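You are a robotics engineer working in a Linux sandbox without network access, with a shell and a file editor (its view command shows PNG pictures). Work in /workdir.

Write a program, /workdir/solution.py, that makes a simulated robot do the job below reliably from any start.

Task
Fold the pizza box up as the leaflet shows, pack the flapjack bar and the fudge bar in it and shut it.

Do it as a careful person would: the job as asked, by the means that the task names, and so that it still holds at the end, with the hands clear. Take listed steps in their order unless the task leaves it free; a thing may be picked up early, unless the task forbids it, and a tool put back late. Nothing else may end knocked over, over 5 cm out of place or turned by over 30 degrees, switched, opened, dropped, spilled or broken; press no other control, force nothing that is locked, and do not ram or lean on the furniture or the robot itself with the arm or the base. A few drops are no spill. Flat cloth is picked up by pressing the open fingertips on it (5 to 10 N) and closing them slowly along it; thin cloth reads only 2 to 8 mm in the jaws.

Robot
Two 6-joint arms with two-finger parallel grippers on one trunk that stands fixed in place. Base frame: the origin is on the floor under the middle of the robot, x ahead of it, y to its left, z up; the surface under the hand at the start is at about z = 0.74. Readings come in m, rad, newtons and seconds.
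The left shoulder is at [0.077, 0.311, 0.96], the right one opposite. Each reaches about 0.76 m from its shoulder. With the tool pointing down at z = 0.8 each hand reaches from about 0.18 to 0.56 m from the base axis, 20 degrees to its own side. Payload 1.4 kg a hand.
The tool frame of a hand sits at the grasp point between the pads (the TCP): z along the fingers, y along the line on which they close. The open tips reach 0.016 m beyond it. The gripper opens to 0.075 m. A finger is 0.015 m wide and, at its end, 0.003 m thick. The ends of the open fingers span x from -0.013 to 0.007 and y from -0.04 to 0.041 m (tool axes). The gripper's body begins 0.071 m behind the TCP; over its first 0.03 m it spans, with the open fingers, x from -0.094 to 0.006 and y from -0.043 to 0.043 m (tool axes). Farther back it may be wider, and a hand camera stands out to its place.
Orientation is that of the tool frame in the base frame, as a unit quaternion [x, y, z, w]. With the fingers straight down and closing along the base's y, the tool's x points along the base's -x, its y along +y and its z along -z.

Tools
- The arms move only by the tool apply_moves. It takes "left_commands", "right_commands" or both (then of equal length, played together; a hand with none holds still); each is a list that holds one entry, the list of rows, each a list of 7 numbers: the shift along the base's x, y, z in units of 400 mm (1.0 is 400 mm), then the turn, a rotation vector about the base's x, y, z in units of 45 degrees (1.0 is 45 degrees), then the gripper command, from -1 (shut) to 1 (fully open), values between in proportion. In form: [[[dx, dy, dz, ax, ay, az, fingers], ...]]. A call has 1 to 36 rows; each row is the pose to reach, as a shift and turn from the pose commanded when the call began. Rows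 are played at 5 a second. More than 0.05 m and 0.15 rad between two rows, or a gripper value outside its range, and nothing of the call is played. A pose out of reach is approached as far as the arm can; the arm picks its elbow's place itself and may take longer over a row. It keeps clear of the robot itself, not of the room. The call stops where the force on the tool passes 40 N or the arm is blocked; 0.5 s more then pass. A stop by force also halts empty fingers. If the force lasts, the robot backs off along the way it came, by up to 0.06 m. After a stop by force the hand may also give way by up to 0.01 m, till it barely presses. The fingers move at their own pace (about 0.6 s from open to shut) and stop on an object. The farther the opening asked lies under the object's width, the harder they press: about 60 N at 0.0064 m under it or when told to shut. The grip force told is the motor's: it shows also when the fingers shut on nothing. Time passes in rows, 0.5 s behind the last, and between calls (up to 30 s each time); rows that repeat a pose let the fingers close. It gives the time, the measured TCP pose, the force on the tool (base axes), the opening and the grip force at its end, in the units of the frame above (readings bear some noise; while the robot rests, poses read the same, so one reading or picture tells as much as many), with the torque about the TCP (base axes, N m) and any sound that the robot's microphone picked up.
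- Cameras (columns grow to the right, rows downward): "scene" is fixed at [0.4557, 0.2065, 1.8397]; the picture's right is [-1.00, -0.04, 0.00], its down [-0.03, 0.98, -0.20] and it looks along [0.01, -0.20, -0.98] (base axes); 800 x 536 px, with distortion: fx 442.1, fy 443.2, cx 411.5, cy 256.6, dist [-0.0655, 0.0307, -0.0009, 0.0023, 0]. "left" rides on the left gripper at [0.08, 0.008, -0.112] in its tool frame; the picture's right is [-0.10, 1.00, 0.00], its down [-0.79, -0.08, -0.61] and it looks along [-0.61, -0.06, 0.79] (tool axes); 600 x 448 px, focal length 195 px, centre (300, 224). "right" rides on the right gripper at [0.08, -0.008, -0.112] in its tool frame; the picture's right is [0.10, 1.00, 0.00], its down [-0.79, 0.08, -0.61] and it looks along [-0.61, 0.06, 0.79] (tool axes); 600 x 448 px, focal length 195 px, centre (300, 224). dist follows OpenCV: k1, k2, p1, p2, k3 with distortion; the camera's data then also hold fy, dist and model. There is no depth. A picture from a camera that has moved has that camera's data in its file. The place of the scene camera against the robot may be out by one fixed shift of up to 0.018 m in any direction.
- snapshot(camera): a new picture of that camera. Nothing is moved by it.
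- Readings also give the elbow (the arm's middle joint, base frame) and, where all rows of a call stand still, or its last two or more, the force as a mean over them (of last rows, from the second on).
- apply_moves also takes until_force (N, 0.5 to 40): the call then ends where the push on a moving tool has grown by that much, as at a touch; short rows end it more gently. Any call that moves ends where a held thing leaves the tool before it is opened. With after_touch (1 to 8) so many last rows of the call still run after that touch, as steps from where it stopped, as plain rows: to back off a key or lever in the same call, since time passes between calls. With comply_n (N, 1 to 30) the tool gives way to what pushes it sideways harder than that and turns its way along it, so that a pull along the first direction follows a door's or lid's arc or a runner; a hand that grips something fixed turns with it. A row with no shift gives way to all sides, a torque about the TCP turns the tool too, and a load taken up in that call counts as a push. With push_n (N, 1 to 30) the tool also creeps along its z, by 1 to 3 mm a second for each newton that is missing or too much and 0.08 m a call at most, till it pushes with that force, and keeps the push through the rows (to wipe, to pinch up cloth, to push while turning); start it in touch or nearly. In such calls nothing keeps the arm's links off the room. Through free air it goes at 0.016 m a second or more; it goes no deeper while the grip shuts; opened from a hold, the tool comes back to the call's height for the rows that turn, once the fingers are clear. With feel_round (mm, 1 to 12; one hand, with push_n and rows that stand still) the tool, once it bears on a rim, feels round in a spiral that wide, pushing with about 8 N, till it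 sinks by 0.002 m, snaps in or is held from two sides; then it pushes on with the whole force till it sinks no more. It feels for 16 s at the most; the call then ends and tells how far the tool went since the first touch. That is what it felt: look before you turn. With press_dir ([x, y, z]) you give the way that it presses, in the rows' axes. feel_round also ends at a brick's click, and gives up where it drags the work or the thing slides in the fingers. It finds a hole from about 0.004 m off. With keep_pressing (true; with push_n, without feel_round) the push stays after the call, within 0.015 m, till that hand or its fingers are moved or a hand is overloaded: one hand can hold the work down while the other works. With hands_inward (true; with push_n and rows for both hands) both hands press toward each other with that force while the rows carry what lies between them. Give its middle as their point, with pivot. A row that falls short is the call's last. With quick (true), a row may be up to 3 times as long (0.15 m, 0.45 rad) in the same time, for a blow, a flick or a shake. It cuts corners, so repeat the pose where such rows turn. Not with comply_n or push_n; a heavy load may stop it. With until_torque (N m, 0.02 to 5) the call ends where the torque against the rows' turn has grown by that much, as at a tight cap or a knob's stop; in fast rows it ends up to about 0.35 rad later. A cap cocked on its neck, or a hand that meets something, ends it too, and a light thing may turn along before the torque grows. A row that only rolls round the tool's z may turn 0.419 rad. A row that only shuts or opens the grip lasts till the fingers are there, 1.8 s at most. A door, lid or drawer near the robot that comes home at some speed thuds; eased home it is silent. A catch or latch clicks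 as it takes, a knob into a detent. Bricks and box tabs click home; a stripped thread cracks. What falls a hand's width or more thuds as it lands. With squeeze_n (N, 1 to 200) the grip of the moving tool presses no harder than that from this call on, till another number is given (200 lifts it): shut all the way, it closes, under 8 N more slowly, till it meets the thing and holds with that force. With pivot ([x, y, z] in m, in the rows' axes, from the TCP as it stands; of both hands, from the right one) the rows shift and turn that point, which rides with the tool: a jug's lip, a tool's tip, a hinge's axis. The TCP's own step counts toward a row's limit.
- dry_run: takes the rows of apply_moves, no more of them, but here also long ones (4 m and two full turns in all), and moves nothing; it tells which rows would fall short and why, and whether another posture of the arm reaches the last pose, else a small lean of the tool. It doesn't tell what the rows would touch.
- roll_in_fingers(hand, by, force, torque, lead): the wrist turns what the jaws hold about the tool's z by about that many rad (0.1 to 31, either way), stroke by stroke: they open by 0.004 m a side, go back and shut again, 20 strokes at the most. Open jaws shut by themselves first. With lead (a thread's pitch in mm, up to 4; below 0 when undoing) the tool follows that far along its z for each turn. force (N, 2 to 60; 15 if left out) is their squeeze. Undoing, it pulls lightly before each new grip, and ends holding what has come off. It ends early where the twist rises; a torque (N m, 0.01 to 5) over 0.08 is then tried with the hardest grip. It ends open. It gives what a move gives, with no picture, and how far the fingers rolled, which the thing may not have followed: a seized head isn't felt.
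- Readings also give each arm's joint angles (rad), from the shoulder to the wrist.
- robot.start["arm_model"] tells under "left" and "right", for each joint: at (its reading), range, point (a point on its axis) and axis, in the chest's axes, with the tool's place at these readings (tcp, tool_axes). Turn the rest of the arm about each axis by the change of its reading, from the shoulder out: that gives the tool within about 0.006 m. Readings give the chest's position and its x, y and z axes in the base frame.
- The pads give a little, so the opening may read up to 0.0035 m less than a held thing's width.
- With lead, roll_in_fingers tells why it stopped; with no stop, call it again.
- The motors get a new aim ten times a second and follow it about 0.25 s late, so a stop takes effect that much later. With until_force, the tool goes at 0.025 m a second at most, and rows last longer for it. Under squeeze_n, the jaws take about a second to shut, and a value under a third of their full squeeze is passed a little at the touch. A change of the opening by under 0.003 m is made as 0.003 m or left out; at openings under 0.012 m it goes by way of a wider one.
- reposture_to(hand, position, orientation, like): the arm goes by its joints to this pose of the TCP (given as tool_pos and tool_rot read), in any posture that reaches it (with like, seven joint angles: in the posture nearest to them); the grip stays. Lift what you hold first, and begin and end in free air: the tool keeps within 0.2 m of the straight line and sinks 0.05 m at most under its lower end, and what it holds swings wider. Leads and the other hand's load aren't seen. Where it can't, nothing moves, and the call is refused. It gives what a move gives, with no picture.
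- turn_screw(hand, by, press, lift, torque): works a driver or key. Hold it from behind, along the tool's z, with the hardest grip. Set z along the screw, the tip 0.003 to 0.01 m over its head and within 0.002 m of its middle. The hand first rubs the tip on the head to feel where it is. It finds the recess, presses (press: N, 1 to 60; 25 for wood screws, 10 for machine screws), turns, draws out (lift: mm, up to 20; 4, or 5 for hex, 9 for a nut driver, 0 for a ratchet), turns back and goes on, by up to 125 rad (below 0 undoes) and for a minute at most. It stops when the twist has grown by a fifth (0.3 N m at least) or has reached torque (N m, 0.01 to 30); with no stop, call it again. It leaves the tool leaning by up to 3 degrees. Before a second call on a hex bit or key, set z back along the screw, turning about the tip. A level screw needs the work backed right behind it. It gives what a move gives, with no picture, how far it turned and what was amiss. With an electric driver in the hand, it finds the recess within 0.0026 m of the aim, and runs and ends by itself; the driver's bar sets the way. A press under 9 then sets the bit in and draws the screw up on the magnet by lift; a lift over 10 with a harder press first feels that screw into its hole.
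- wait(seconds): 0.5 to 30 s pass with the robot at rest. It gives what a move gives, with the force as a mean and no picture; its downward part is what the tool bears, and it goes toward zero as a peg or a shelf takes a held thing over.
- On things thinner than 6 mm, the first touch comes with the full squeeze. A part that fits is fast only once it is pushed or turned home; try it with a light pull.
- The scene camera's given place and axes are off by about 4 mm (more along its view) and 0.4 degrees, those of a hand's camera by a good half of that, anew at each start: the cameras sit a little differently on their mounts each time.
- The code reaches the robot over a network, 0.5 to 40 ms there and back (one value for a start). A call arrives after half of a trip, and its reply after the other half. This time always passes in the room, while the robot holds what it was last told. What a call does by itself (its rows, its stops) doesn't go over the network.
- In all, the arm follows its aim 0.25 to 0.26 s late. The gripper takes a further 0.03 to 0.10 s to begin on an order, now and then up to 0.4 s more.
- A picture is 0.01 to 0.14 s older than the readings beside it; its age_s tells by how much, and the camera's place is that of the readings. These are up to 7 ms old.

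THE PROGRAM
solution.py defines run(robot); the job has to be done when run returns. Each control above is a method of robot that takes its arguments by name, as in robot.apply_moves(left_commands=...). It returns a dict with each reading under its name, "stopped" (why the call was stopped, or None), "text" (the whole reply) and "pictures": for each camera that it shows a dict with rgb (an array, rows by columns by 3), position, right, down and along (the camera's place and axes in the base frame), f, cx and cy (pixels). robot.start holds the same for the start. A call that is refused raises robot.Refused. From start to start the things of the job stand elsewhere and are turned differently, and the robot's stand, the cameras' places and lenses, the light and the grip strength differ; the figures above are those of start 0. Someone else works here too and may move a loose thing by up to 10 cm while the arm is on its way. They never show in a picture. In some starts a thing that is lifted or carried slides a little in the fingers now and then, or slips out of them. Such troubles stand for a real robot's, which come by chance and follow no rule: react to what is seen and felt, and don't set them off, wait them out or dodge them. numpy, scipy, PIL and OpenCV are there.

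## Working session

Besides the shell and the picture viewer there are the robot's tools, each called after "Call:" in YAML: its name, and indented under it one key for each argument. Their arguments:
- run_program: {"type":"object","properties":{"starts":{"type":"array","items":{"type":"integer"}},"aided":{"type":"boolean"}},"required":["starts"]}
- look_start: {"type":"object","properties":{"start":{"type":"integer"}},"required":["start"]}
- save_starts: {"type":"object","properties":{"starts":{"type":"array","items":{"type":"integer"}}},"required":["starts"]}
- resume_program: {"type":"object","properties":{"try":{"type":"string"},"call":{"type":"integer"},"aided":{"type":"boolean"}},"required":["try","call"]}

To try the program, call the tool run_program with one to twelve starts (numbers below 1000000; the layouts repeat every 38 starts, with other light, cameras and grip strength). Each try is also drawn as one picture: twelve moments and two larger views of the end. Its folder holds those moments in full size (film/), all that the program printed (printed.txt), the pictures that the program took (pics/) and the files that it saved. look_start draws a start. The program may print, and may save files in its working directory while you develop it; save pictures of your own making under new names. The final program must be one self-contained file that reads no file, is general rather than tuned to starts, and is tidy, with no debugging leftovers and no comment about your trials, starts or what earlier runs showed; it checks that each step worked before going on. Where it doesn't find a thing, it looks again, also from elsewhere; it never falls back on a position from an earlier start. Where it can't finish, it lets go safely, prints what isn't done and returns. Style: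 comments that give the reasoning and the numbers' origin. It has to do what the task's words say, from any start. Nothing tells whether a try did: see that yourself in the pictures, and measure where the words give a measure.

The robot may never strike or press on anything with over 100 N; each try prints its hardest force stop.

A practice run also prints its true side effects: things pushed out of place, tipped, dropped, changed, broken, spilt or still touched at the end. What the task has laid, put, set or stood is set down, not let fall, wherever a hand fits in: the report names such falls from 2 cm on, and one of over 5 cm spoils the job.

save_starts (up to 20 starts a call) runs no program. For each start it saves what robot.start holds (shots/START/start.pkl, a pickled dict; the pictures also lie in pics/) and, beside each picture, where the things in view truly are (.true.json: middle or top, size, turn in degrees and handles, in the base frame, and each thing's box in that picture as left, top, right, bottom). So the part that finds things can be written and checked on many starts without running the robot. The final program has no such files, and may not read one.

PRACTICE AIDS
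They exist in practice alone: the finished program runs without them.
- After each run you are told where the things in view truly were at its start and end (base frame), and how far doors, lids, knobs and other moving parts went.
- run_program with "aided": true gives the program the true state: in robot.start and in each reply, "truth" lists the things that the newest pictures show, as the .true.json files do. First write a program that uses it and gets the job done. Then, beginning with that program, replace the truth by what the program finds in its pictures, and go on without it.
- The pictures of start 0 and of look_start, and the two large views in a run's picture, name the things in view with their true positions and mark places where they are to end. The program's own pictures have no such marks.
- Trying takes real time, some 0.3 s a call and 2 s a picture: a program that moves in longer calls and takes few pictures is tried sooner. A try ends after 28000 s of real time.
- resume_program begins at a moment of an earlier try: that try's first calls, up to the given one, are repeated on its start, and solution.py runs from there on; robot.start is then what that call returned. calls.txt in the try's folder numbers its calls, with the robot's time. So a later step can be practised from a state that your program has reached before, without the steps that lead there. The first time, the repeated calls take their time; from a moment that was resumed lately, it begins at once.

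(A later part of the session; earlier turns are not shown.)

```bash
cd /workdir && cat src/c_see.py src/d_est.py; cat dev/dbg.py dev/off.py
```

```text
def hangs_on(name): return [] if name=='base' else [name]+hangs_on(PANELS[name][0])
ANC=np.array([[hinge in hangs_on(name) for hinge in HINGES] for name in NAMES],float)
def bil(im,q):
    return cv2.remap(im,q[...,0].astype(np.float32),q[...,1].astype(np.float32),cv2.INTER_LINEAR,borderMode=cv2.BORDER_REPLICATE)
HUE=25.
class View:
    def __init__(s,pic,name,tool):
        s.pic,s.name,s.tool=pic,name,tool; p,s.R=cam_of(pic); s.p=p*1000; s.room=None; s.count=s.miss=s.share=s.score=0
        im=cv2.GaussianBlur(pic['rgb'].astype(np.float32),(0,0),0.7)+4
        a=np.log(im[...,0]/im[...,1]); b=np.log(im[...,1]/im[...,2])
        s.hue,s.sat,s.val=np.degrees(np.arctan2(a,b)),np.hypot(a,b),im.max(-1)
        s.lum=np.log(im[...,:2].mean(-1)+6); d=s.hue-HUE
        s.card=(ramp(d,-34,-10)*ramp(-d,-27,-13)*ramp(s.sat,0.14,0.28)*ramp(s.val,45,80)).astype(np.float32)
        s.grey=(1-ramp(s.sat,0.12,0.2)*ramp(s.val,45,75)).astype(np.float32)
    def hide(s,centres,radii):
        """Mark where the balls of an arm show; its dark faces take on the card's colour, so colour alone doesn't tell."""
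        depth=(centres-s.p)@s.R[:,2]; ok=depth>np.maximum(radii+10,0.3*np.linalg.norm(centres-s.p,axis=1))
        for (x,y),r in zip(s.px(centres[ok]),radii[ok]*s.pic['f']/depth[ok]): cv2.circle(s.grey,(round(x),round(y)),round(r+2),1,-1)
    def ground(s,q):
        """Where the rays through these pixels meet the table's plane."""
        rays=np.c_[(q-[s.pic['cx'],s.pic['cy']])/s.pic['f'],np.ones(len(q))]@s.R.T; return s.p+rays*((TABLE-s.p[2])/np.minimum(rays[:,2:],-1e-3))
    def telling(s,q):
        """Whether an edge would show at these pixels: not next to an arm, nor against the floor, which may have the card's colour."""
        return (bil(s.grey,q[None])[0]<0.5)&(s.room is None or s.room.on_table(s.ground(q))>0)
    def px(s,P): return pix(s.pic,(P-s.p)@s.R)
    def inside(s,q,m=2):
        H,W=s.card.shape; return (q[...,0]>m)&(q[...,0]<W-1-m)&(q[...,1]>m)&(q[...,1]<H-1-m)
class State:
    def __init__(s,c,R,ang=None): s.c=np.array(c,float); s.R=np.array(R); s.ang={n:0. for n in HINGES}; s.ang.update(ang or {})
    def copy(s): return State(s.c,s.R,s.ang)
    def frames(s): return {n:(s.R@R,s.c+s.R@t) for n,(R,t) in frames(s.ang).items()}
def outline(st,vw,F=None):
    "edge samples that show in this view"
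    F=F or st.frames(); idx=SAMP[:,0].astype(int)
    Rs=np.array([F[n][0] for n in NAMES])[idx]; ts=np.array([F[n][1] for n in NAMES])[idx]
    P=ts+Rs[:,:,0]*SAMP[:,1:2]+Rs[:,:,1]*SAMP[:,2:3]; Tn=Rs[:,:,0]*SAMP[:,3:4]+Rs[:,:,1]*SAMP[:,4:5]
    N=Rs[:,:,2]; O=np.cross(Tn,N); D=P-vw.p; dist=np.linalg.norm(D,axis=1)
    M=np.cross(Tn,D); M/=np.linalg.norm(M,axis=1)[:,None]+1e-9; M*=np.where((M*O).sum(1)<0,-1,1)[:,None]
    ok=(D@vw.R[:,2]>0.25*dist)&vw.inside(vw.px(P))
    P,Tn,N,O,D,dist,M,idx=(x[ok] for x in(P,Tn,N,O,D,dist,M,idx))
    H=hits(F,vw.p,D-0.6*O); H[idx,np.arange(len(idx))]=np.inf
    ok=H.min(0)>1-4/dist
    E=P+N*np.sign((N*M).sum(1))[:,None]*THICK/2
    gap=np.maximum(3.5,3*dist/vw.pic['f'])
    Hb=hits(F,vw.p,E+M*gap[:,None]-vw.p); behind=Hb.min(0); bi=Hb.argmin(0)
    Nb=np.array([F[n][0][:,2] for n in NAMES])[bi]
    sil=~np.isfinite(behind)
    ok&=sil|(abs((Nb*N).sum(1))<0.9)|((behind-1)*dist>25)
    E,Tn,M,idx,sil=(x[ok] for x in(E,Tn,M,idx,sil))
    q=vw.px(E); t=vw.px(E+Tn*0.5)-q; tl=np.linalg.norm(t,axis=1); t/=tl[:,None]+1e-9
    n=np.c_[t[:,1],-t[:,0]]; n*=np.sign(((vw.px(E+M*0.5)-q)*n).sum(1))[:,None]
    return E,q,t,n,idx,sil,votes(q,t,n,tl*10)
def votes(q,t,n,spacing):
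    """What each edge point counts for: points that lie within a few pixels of each other, as on a wall seen edge-on, share one vote."""
    across,along=q@n.T-(q*n).sum(1),q@t.T-(q*t).sum(1); reach=np.maximum(spacing,6)
    return 1/((abs(across)<np.maximum(spacing/2,3))*np.maximum(1-abs(along)/reach,0)).sum(0)
def _ridges(step=6.):
    out=[]
    def add(panel,a,b,flat):
        a,b=np.array(a,float),np.array(b,float); L=np.linalg.norm(b-a); k=max(1,int(L/step))
        for s in (np.arange(k)+0.5)/k: out.append((NAMES.index(panel),*(a+(b-a)*s),*((b-a)/L),flat))
    for s,n in((1,'+'),(-1,'-')):
        add('base',(85.6,32*s),(85.6,62*s),('front',))
        add('base',(-85,86.6*s),(85,86.6*s),('side'+n,)); add('lid',(-305,82*s),(-155,82*s),('wing'+n,))
        add('front',(95,88.3*s),(142,88.3*s),('front','side'+n,'fear'+n)); add('back',(-95,88.3*s),(-142,88.3*s),('back','side'+n,'bear'+n))
        add('side'+n,(88.2,92*s),(88.2,134*s),('fear'+n,)); add('side'+n,(-88.2,92*s),(-88.2,134*s),('bear'+n,))
    add('base',(-91.6,-82),(-91.6,82),('back',)); add('back',(-144.6,-78),(-144.6,78),('lid',)); add('lid',(-317.6,-73),(-317.6,73),('flap',))
    return np.array([o[:5] for o in out]),np.array([[n in o[5] for n in HINGES] for o in out])
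RIDGE,RFLAT=_ridges()
def creases(st,vw,F):
    ok=~(RFLAT&(abs(np.array([st.ang[n] for n in HINGES]))>8)).any(1); S=RIDGE[ok]; idx=S[:,0].astype(int)
    Rs=np.array([F[n][0] for n in NAMES])[idx]; ts=np.array([F[n][1] for n in NAMES])[idx]
    P=ts+Rs[:,:,0]*S[:,1:2]+Rs[:,:,1]*S[:,2:3]+Rs[:,:,2]*THICK/2; Tn=Rs[:,:,0]*S[:,3:4]+Rs[:,:,1]*S[:,4:5]
    D=P-vw.p; dist=np.linalg.norm(D,axis=1)
    ok=(D@vw.R[:,2]>0.25*dist)&vw.inside(vw.px(P))&(-(D*Rs[:,:,2]).sum(1)>0.3*dist)&(dist<1.6*vw.pic['f'])
    ok[ok]=hits(F,vw.p,D[ok]).min(0)>0.999
    P,Tn,idx=P[ok],Tn[ok],idx[ok]
    q=vw.px(P); t=vw.px(P+Tn*0.5)-q; tl=np.linalg.norm(t,axis=1); t/=tl[:,None]+1e-9
    return P,q,t,np.c_[t[:,1],-t[:,0]],idx,np.zeros(len(q),bool),np.clip(tl*10/6,0.1,1)
def profiles(images,q,t,n,reach,along):
    steps=np.arange(-reach,reach+1.); Q=q[:,None,None]+n[:,None,None]*steps[None,:,None,None]+t[:,None,None]*np.array(along)[None,None,:,None]
    return [bil(im,Q.reshape(len(q),-1,2)).reshape(Q.shape[:3]).mean(2) for im in images]
def peak(r,k):
    i=np.arange(len(r)); a,b,c=r[i,k-1],r[i,k],r[i,k+1]; den=a-2*b+c
    return k-r.shape[1]//2+np.clip(np.where(den<-1e-6,0.5*(a-c)/np.minimum(den,-1e-6),0),-1,1),np.where((b>=a)&(b>=c),b,0)
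def match_crease(vw,q,t,n,rng):
    C,L=profiles((vw.card,vw.lum),q,t,n,rng+5,(-4,-2,0,2,4))
    def sh(A,k): return A[:,5+k:A.shape[1]-5+k]
    mid=(sh(L,-1)+2*sh(L,0)+sh(L,1))/4; a,b=(sh(L,-5)+sh(L,-4))/2-mid,(sh(L,5)+sh(L,4))/2-mid
    r=(a+b)/2*np.minimum(sh(C,-5),sh(C,5)); k=np.clip(r.argmax(1),1,2*rng-1); d,strength=peak(r,k)
    return d,(strength>0.035)&(np.minimum(a,b)[np.arange(len(q)),k]>0.02)&vw.inside(q+n*d[:,None],6)
def measure(st,vw,F,rng):
    E,q,t,n,idx,sil,ppm=outline(st,vw,F)
    if len(q)<3: return None
    A=[E,q,n,idx,sil,ppm,*match(vw,q,t,n,sil,rng)]
    if rng<=12:
        E,q,t,n,idx,sil,ppm=creases(st,vw,F)
        if len(q): A=[np.concatenate(x) for x in zip(A,[E,q,n,idx,sil,ppm,*match_crease(vw,q,t,n,rng)])]
    return A
def match(vw,q,t,n,sil,rng):
    C,L,G=profiles((vw.card,vw.lum,vw.grey),q,t,n,rng+3,(-1.5,0,1.5))
    def sh(A,k): return A[:,3+k:A.shape[1]-3+k]
    step=(sh(C,-3)+2*sh(C,-2)+3*sh(C,-1)-3*sh(C,1)-2*sh(C,2)-sh(C,3))/6
    step*=1-np.maximum(sh(G,2),sh(G,3))*0.9
    inner=np.minimum(abs(sh(L,-2)+2*sh(L,-1)-2*sh(L,1)-sh(L,2))/3/0.15,3)**0.5*np.minimum(sh(C,-3),sh(C,3))*0.6
    r=np.where(sil[:,None],step,inner); near=np.exp(-0.25*np.linspace(-1,1,2*rng+1)**2)
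    d,strength=peak(r,np.clip((r*near).argmax(1),1,2*rng-1))
    return d,(strength>np.where(sil,0.4,0.35))&vw.inside(q+n*d[:,None],4)
NB=6+len(HINGES)
def box_from(y): return State(y[:3],turn([y[3],y[4],0])@turn([0,0,y[5]]),dict(zip(HINGES,np.degrees(y[6:NB]))))
def fit(vw,y0,C,p0,R0,pivot,ranges,start=None):
    """y: box place, tilt and yaw, creases, camera shift and turn about the pivot; prior y0, C"""
    y=y0.copy() if start is None else start.copy(); L=np.linalg.cholesky(C+np.eye(len(y))*1e-12); A=np.eye(len(y)); share=count=miss=0
    for rng in ranges:
        st=box_from(y); dR=turn(y[NB+3:]); vw.R=dR@R0; vw.p=pivot+y[NB:NB+3]+dR@(p0-pivot)
        F=st.frames(); M=measure(st,vw,F,rng)
        if M is None: break
        E,q,n,idx,sil,ppm,d,good=M; seen=vw.telling(q+n*2)
        hit=good&(abs(d)<2); count=ppm@hit; miss=ppm@(sil&seen&~hit); share=ppm@(hit&sil)/max(ppm@(hit&sil)+miss,1)
        if good.sum()<8: break
        E,q,n,idx,sil,d,ppm=(x[good] for x in(E,q,n,idx,sil,d,ppm))
        ax=np.array([F[k][0]@cross([*PANELS[k][2],0],Z) for k in HINGES]); pv=np.array([F[k][1]+F[k][0]@[*PANELS[k][1],0] for k in HINGES])
        g=np.stack([((vw.px(E+e*0.2)-q)*n).sum(1)*5 for e in np.eye(3)],1)
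        J=np.c_[g,np.cross(E-st.c,g),(np.cross(ax[None],E[:,None]-pv[None])*g[:,None]).sum(2)*ANC[idx],-g,-np.cross(E-pivot-y[NB:NB+3],g)]@L
        w=np.where(sil,0.45,0.11)*ppm/(1.5**2+(0.7*np.linalg.norm(g,axis=1))**2)*min(1,6/rng)
        x0=np.linalg.solve(L,y-y0); x=np.zeros(len(y))
        for c in (1.0,0.7,0.5,0.4):
            ww=w/(1+((d-J@x)/max(c*rng,1.2))**2)**2; A=J.T@(J*ww[:,None])+np.eye(len(y))
            x=np.linalg.solve(A,J.T@(ww*d)-x0)
        y=y+L@x
    dR=turn(y[NB+3:]); vw.R=dR@R0; vw.p=pivot+y[NB:NB+3]+dR@(p0-pivot)
    vw.count,vw.share,vw.miss=count,share,miss; vw.score=count-0.5*miss-0.7*np.sum(np.linalg.solve(L,y-y0)**2)
    return y,L@np.linalg.inv(A)@L.T
def scan(vw,y,i,mean,sd):
    """The angle of crease i that fits the picture best, the rest being as in y, and how far off other angles lie that fit about as well."""
    angles=np.arange(max(mean-2.8*sd,-1.0),min(mean+2.8*sd,2.4),0.045); scores=-1.25*((angles-mean)/sd)**2; y=y.copy()
    for k,angle in enumerate(angles):
        y[i]=angle; E,q,t,n,idx,sil,ppm=outline(box_from(y),vw)
        if len(q)<3: continue
        d,good=match(vw,q,t,n,sil,3); hit=good&(abs(d)<2); shows=hit|vw.telling(q+n*2)
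        scores[k]+=(np.where(sil,np.where(hit,1,-1),np.where(hit,0.7,-0.4))*ppm)[shows].sum()
    best=angles[scores.argmax()]; w=np.exp((scores-scores.max())/2.5)
    return best,np.sqrt(w@(angles-best)**2/w.sum())
ARM={'left':NB,'right':NB+28}; SCENE=NB+56
def arm_pose(h,q,e):
    p0,R0,pts,ax=forward(h,q); qq=q+e[:6]; qq[1:5]+=e[18:22]*weight_torque(pts,ax,R0)
    p,R,_,_=forward(h,qq); Rb=turn(e[15:18])
    return Rb@(p-pts[0])+pts[0]+e[12:15]+e[22:25]-p0,turn(e[25:28])@Rb@R@R0.T
LOCAL=np.array([0.9]*3+[0.004]*3)
class Belief:
    def __init__(s,start):
        arm=np.r_[[0.004,0.008,0.008,0.05,0.04,0.04],[2]*3,[0.005]*3,[25,25,6],[0.008,0.012,0.003],[0.002,0.002,0.007,0.009],LOCAL]
        s.x=np.zeros(SCENE+6); s.x[2]=TABLE
        s.P=np.diag(np.r_[[30,30,0.2,0.001,0.001,0.1],[0.002]*len(HINGES),arm,arm,[10,10,10,0.007,0.007,0.007]]**2)
        s.free=np.ones(len(HINGES),bool)
        for h in HANDS:
            o=ARM[h]; s.x[o+18:o+22]=[0.002,0.001,0.013,0.02]; s.x[o+16]=-0.012; s.x[o+1]=-0.008
            q=np.delete(start[h+'_joint angles'],2)
            s.update(lambda x:arm_pose(h,q,x[o:o+28])[0],range(o,o+28),np.zeros(3),[4,4,4])
    def jac(s,f,cols):
        y=f(s.x); H=np.zeros((len(y),len(s.x)))
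        for i in cols:
            x=s.x.copy(); x[i]+=1e-4; H[:,i]=(f(x)-y)/1e-4
        return y,H
    def update(s,f,cols,value,sd):
        y,H=s.jac(f,cols); S=H@s.P@H.T+np.diag(np.square(sd)); K=s.P@H.T@np.linalg.inv(S)
        s.x=s.x+K@(value-y); s.P=s.P-K@S@K.T
    def box(s): return box_from(s.x)
    def loosen(s,place=0,yaw=0,creases=0):
        """Allow for a slide of the box and for a change in the creases that have been folded."""
        i=np.r_[0,1,5,6:NB]; s.P[i,i]+=np.r_[place,place,np.radians(yaw),np.radians(creases)*s.free*(abs(s.x[6:NB])>0.05)]**2
    def locate(s,place,sd):
        for i,value,spread in((0,place[0],sd),(1,place[1],sd),(5,np.radians(place[2]),sd/150)): s.put(i,value,spread)
    def doubt(s,name): i=6+HINGES.index(name); return np.degrees(np.sqrt(s.P[i,i]))
    def put(s,i,value,sd): s.x[i]=value; s.P[i,:]=0; s.P[:,i]=0; s.P[i,i]=sd*sd
    def expect(s,name,deg,sd): s.put(6+HINGES.index(name),np.radians(deg),np.radians(sd))
    def fix(s,angles):
        for name,deg in angles.items(): s.expect(name,deg,0.7); s.free[HINGES.index(name)]=False
    def moved(s,h,amount):
        i=np.arange(ARM[h]+22,ARM[h]+28); k=np.exp(-amount)
        s.x[i]*=k; s.P[i,:]*=k; s.P[:,i]*=k; s.P[i,i]+=(1-k*k)*LOCAL**2
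    def true(s,h,p,R,x=None):
        x=s.x if x is None else x
        dp,dR=arm_pose(h,inverse(h,p,R),x[ARM[h]:ARM[h]+28]); return p+dp,dR@R
    def joints(s,h,p,R,rounds=3):
        q=inverse(h,p,R)
        for _ in range(rounds):
            dp,dR=arm_pose(h,q,s.x[ARM[h]:ARM[h]+28]); q=inverse(h,p-dp,dR.T@R)
        return q
    def camera(s,name,pic,tool,x):
        p,R=cam_of(pic); p=p*1000
        if name=='scene': return p+x[SCENE:SCENE+3],turn(x[SCENE+3:])@R
        tp,tR=s.true(name,*tool,x); o=ARM[name]; M=tR@turn(x[o+9:o+12])@tool[1].T
        return tp+tR@x[o+6:o+9]+M@(p-tool[0]),M@R
    def view(s,name,pic,tool):
        vw=View(pic,name,tool); vw.p,vw.R=s.camera(name,pic,tool,s.x); return vw
    def see(s,vw,ranges=(20,14,9,6,4,3),tries=5):
        """Take in a picture. True: it fits. False: it shows that the box is not as believed. None: too little of the box shows."""
        name=vw.name; p0,R0=s.camera(name,vw.pic,vw.tool,s.x); pivot=p0 if name=='scene' else s.true(name,*vw.tool)[0]
        def f(x):
            p,R=s.camera(name,vw.pic,vw.tool,x); D=R@R0.T
            return np.r_[x[:NB],p+D@(pivot-p0)-pivot,(D[2,1]-D[1,2])/2,(D[0,2]-D[2,0])/2,(D[1,0]-D[0,1])/2]
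        y0,H=s.jac(f,range(SCENE,SCENE+6) if name=='scene' else range(ARM[name],ARM[name]+28)); H[:NB,:NB]=np.eye(NB)
        C=H@s.P@H.T+np.diag(np.r_[np.zeros(NB),[0.2]*3,[0.0007]*3]**2)+np.eye(NB+6)*1e-12
        unsure=[i for i in range(6,NB) if C[i,i]>np.radians(3.5)**2]; spread={}
        def refine(y):
            y,Cp=fit(vw,y0,C,p0,R0,pivot,ranges[-2:],y)
            for i in unsure: y[i],spread[i]=scan(vw,y,i,y0[i],np.sqrt(C[i,i]))
            return fit(vw,y0,C,p0,R0,pivot,ranges[-3:],y) if unsure else (y,Cp)
        y,Cp=refine(fit(vw,y0,C,p0,R0,pivot,ranges[:-2])[0])
        if vw.share<0.72:
            first=best=(vw.score,y); L=np.linalg.cholesky(C); dice=np.random.default_rng(0)
            for _ in range(tries):
                start=y0+L@dice.normal(size=len(y0)); start[6:NB]=first[1][6:NB]; y,_=fit(vw,y0,C,p0,R0,pivot,ranges,start)
                if vw.score>best[0]: best=(vw.score,y)
                if vw.share>0.75: break
            y,Cp=fit(vw,y0,C,p0,R0,pivot,ranges[-2:],best[1]) if best is first else refine(best[1])
        if vw.count<14 or vw.share<0.52: return False if vw.miss>16 else None
        K=s.P@H.T@np.linalg.inv(C); s.x=s.x+K@(y-y0); P=s.P-K@(C-Cp)@K.T; s.P=(P+P.T)/2
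        for i in unsure:
            if spread[i]>np.radians(3.5): s.put(i,s.x[i],spread[i])
        return True
import pickle,builtins,os,time
np.set_printoptions(suppress=True,linewidth=200,precision=1)
TRUE={'front':'front wall','top':'wall top','inner':'inner wall','back':'back wall','lid':'lid','flap':'lid flap','side+':'right side','side-':'left side','fear+':'right front ear','fear-':'left front ear','bear+':'right back ear','bear-':'left back ear','wing+':'right lid wing','wing-':'left lid wing'}
_f=open('out.txt','w')
_stuck=[0]
def log(*a): _stuck[0]+=a[:1]==('STUCK',); builtins.print(*a,file=_f,flush=True)
def I(v): return ','.join('%.0f'%x for x in np.ravel(v)).replace('-0','0')
def I1(v): return ','.join('%.1f'%x for x in np.ravel(v))
def fmt(r): return '%.0f:'%r[0]+','.join(x[0] if isinstance(x,str) else I(x) for x in r[1])
def tdict(r): return {t['name'].replace('pizza box ',''):t for t in r.get('truth',[])}
def tang(r):
    T=tdict(r); return {n:T[m]['now'] for n,m in TRUE.items() if m in T}
def truth_state(r):
    T=tdict(r)
    if 'pizza box' not in T: return None
    c=np.array(T['pizza box']['centre'])*1000; a=T['pizza box']['yaw']-90
    st=State([c[0],c[1],740],rot(Z,a),tang(r)); st.tilt=T['pizza box']['tilt']
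    A=[];Bq=[]
    for n in('front','back','side+','side-'):
        if TRUE[n] in T: A.append([*PANELS[n][1],0]); Bq.append(np.array(T[TRUE[n]]['pivot'])*1000)
    if len(A)>=3 and st.tilt<1:
        A=np.array(A+[[0,0,0]]);Bq=np.array(Bq+[c]); a=A[:,0]+1j*A[:,1]; b=Bq[:,0]+1j*Bq[:,1]
        th=np.angle(((b-b.mean())*np.conj(a-a.mean())).sum()); cc=b.mean()-a.mean()*np.exp(1j*th)
        st.c[:2]=cc.real,cc.imag; st.R=turn([0,0,th])
    return st
_was={}; _shot=[None]; _cnt=[0]; _priors=[]
def tell(r): _shot[0]=r; _priors.clear()
def tstr(r):
    st=truth_state(r); out=[]
    for k,v in tang(r).items():
        if abs(v-_was.get(k,0))>=1.5: out.append('%s=%.0f'%(k,v)); _was[k]=v
    if st:
        B=np.r_[st.c[:2],azimuth(st.R[:,0])]
        if (abs(B-_was.get('B',0))>[4,4,2]).any(): out.append('B'+I(B)); _was['B']=B
        if st.tilt: out.append('TILT%s'%st.tilt)
    return ' '.join(out)
def rep(b,h,tag='',at=None):
    st=b.est.box(); me=b.here(h); aim=b.aim[h]; at=aim.at if at is None else at
    loc=lambda p:(p-st.c)@st.R
    log('   ',tag,h[0],I(loc(me.point(at))),'e',I(loc(me.point(at))-loc(aim.point(at)) if getattr(b,'err_t',0)!=b.last['time_s'] else -b.err@st.R),'F',I(np.array(b.last[h+'_force'])@st.R),'w%.0f/%.0f'%(b.width(h),b.last[h+'_finger_force']),'|',tstr(b.last))
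def draw(st,vw,sc=1):
    im=cv2.resize(vw.pic['rgb'][...,::-1],None,fx=sc,fy=sc); A=measure(st,vw,st.frames(),3)
    if A is None: return im
    E,q,n,idx,sil,ppm,d,good=A
    for qq,s,g in zip(q,sil,good): cv2.circle(im,tuple(int(x) for x in (qq+0.5)*sc),1,((255,0,0) if s else (255,255,0)) if g else (0,0,255),-1)
    return im
_STD=('head pan','stops so far','stopped in row','time_s','left_','right_','chest','right joints','left joints')
_note0=Body.note
def _note(s):
    _note0(s)
    x=[l for l in s.last['text'].split('\n') if not l.startswith(_STD)]
    if x or s.last['stopped']: log('   !!',(s.last['stopped'] or '').replace('the force on the tool passed its','').replace('; the commanded p','|')[11:(170 if 'blocked' in (s.last['stopped'] or '') else 62)],[l.replace('hand out of reach, approached as far as the arm can','OOR')[:130] for l in x] or '')
Body.note=_note
_see0=Belief.see
def _see(s,vw,*a,**k):
    _priors.append((s.x.copy(),s.P.copy(),a,k)); return _see0(s,vw,*a,**k)
Belief.see=_see
def record(b,vw,seen):
    _cnt[0]+=1; st=b.est.box(); T=truth_state(_shot[0]); bad=[]
    vw.p,vw.R=b.est.camera(vw.name,vw.pic,vw.tool,b.est.x)
    if T:
        d=way(place_of(T),place_of(st))
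        if (abs(d)>[9,9,2]).any(): bad.append('B'+I(d))
    bad+=['%s:%.0f~%.0f'%(n,st.ang[n],b.est.doubt(n)) for n,a in tang(_shot[0]).items() if abs(st.ang[n]-a)>(4.5 if n not in('top','inner') else 12)]
    im=draw(st,vw); cv2.putText(im,'v%d'%_cnt[0],(250,16),0,0.55,(0,255,255),1); cv2.imwrite('v%03d_%s.jpg'%(_cnt[0],vw.name),im,[1,80])
    pickle.dump((vw.name,{**vw.pic,'rgb':cv2.imencode('.png',vw.pic['rgb'])[1],'grey':cv2.imencode('.png',(vw.grey*255).astype(np.uint8))[1],'edge':b.room.edge},vw.tool,[(x,P.astype(np.float32),a,k) for x,P,a,k in _priors[:3]],T and(place_of(T),T.ang)),open('v%03d.pkl'%_cnt[0],'wb'))
    log('  v%d%s'%(_cnt[0],vw.name[0]),{True:'',False:'FAIL',None:'none'}[seen],'%.2f/%d'%(getattr(vw,'share',0),getattr(vw,'count',0)),tstr(_shot[0]) if T else '~'+bstr(st),'ERR '+' '.join(bad) if bad else '')
_bel={}
def bstr(st):
    out=[]
    for k,v in st.ang.items():
        if abs(v-_bel.get(k,0))>=2.5: out.append('%s=%.0f'%(k,v)); _bel[k]=v
    if (abs(place_of(st)-_bel.get('B',0))>[5,5,2]).any(): out.append('B'+I(place_of(st))); _bel['B']=place_of(st)
    return ' '.join(out)
_n=[0]
def told(b,step,plan):
    log('#%s'%step.name,fmt(plan) if len(plan)>1 and plan[1] else plan[0],'hold '+I(plan[2]) if len(plan)>2 and plan[2] else '','t%.0f cpu%.0f'%(b.last['time_s'],time.process_time()))
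_take0=take_step
def take_step(b,step):
    if b.tries[step.name]>=5 or _stuck[0]>=7: log('GIVE UP',step.name); b.tries[step.name]=9; return
    _n[0]+=1; save(b,str(_n[0])); log('@%d %s'%(_n[0],b.last['time_s'])); _take0(b,step)
def save(b,name):
    d={k:v for k,v in b.__dict__.items() if k not in('robot','last','vw')}; est=d.pop('est'); aim=d.pop('aim'); d['room']=d['room'].__dict__
    pickle.dump((d,est.__dict__,{h:a.__dict__ for h,a in aim.items()}),open('ck_%s.pkl'%name,'wb'))
def load(robot,path):
    b=Body.__new__(Body); d,e,aim=pickle.load(open(path,'rb')); b.outcomes=(); b.cargo={}; b.checked=False; b.cleared=set(); b.setbacks=Counter(); b.overloads=0; b.back_folded=False; b.__dict__.update(d); b.robot=robot; b.last=robot.start
    r=Room.__new__(Room); r.keep_out=[]; r.__dict__.update(b.room); b.room=r
    b.est=Belief.__new__(Belief); b.est.__dict__.update(e); b.aim={}
    for h,a in aim.items(): b.aim[h]=Pt.__new__(Pt); b.aim[h].__dict__.update(a)
    return b
def resume(robot,run,n):
    'run: folder name'
    global survey
    import glob
    b=load(robot,'/workdir/runs/%s/ck_%d.pkl'%(run,n)); survey=lambda b:None; _n[0]=n-1; return b
def tbar(name):
    t=tdict(_shot[0]).get(name+' bar'); return 'true '+I([*np.array(t['centre'])*1000,t['yaw'],t.get('tilt',0)]) if t else ''
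def auto(robot,*runs):
    'resume from the checkpoint whose time matches'
    import glob
    for d in sorted(sum((glob.glob('/workdir/runs/%s*'%r) for r in runs),[])):
        if not os.path.exists(d+'/out.txt') or os.path.samefile(d,'.'): continue
        m=[int(l[1:].split()[0]) for l in open(d+'/out.txt') if l[0]=='@' and abs(float(l.split()[1])-robot.start['time_s'])<0.15]
        if m: log('resumed',d,m[0]); return resume(robot,os.path.basename(d),m[0])
    raise SystemExit('no checkpoint')
def only(robot,runs,n=1,until=lambda b:False):
    'resume and do n steps'
    global next_step
    b=auto(robot,*runs); first=_n[0]; ns=next_step
    next_step=lambda b:None if _n[0]>=first+n or until(b) else ns(b)
    work(b)
import pickle,glob,json,sys,time
exec(''.join(open(f).read() for f in sorted(glob.glob('/workdir/src/[a-y]_*.py'))))
np.set_printoptions(suppress=True,linewidth=200,precision=1)
I=lambda v:','.join('%.0f'%x for x in np.ravel(v))
log=lambda *a:None
LAY=pickle.load(open('/workdir/dev/layouts.pkl','rb')); LAY[14]['edge']=(0,175); LAY[29]['edge']=(-45,172); LAY[34]['edge']=(-45,122); LAY[27]['edge']=(-45,125)
class R0: pass
def body(k):
    r=R0(); r.start=pickle.load(open(f'/workdir/shots/{k}/start.pkl','rb')); b=Body(r); L=LAY[k]; b.room=Room(L['edge'],L['leaf'],dict(L['bars']))
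    b.est.x[:2]=L['box'][:2]; b.est.x[5]=np.radians(L['box'][2]); b.aim={h:rest_pose(h) for h in HANDS}; return b
def fmt(r): return '%.0f:'%r[0]+','.join(x[0] if isinstance(x,str) else I(x) for x in r[1])
def at(place,ang={}): return State([*place[:2],TABLE],rot(Z,place[2]),ang)
def load(path):
    b=Body.__new__(Body); d,e,aim=pickle.load(open('/workdir/runs/'+path+'.pkl','rb')); b.cargo={}; b.__dict__.update(d)
    r=Room.__new__(Room); r.keep_out=[]; r.__dict__.update(b.room); b.room=r
    b.est=Belief.__new__(Belief); b.est.__dict__.update(e); b.aim={}
    for h,a in aim.items(): b.aim[h]=Pt.__new__(Pt); b.aim[h].__dict__.update(a)
    return b
def why(b,h,pt,card,touch=None,other=None,bar=None):
    "what limits a pose"
    q=inverse(h,pt.tcp,pt.R); P=arm_balls(h,q,pt.w); q=b.est.joints(h,pt.tcp,pt.R); m=150*(np.minimum(q-Q_LOW,Q_HIGH-q)-[0.05,0.05,0,0.1,0.15,0.1])
    out={'j%d'%(m.argmin()+1):m.min(),'elbow':150*(2.45-q[2]),'reach':2*(502-stretch(q))}
    gaps=card.gaps(P)-CARD_MARGIN; table=P[:,2]-TABLE-RADII-10*~SOFT
    if touch is not None:
        for n in touch: gaps[NAMES.index(n),SOFT]=np.inf
        table[DEPTH<25]=np.inf
    i,j=np.unravel_index(gaps.argmin(),gaps.shape); out['%s@%d'%(NAMES[i],DEPTH[j])]=gaps.min(); out['table@%d'%DEPTH[table.argmin()]]=table.min()
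    solid=(beyond(P,b.room.solids(bar))-RADII[:,None]).min(0)-[14,20,6,6][:len(b.room.solids(bar))]; out[['chest','leaf','bar','bar'][solid.argmin()]]=solid.min()
    if other is not None: out['other']=min(apart(P,other)-6,apart(arm_balls(h,q+pressing(h,q,pt),pt.w),other)-10)
    if np.linalg.norm(pt.f)>5: out['lag']=500*(MOST_LAG-abs(pressing(h,q,pt)[1]))
    return ' '.join('%s:%.0f'%(k,v) for k,v in sorted(out.items(),key=lambda f:f[1])[:2])
```

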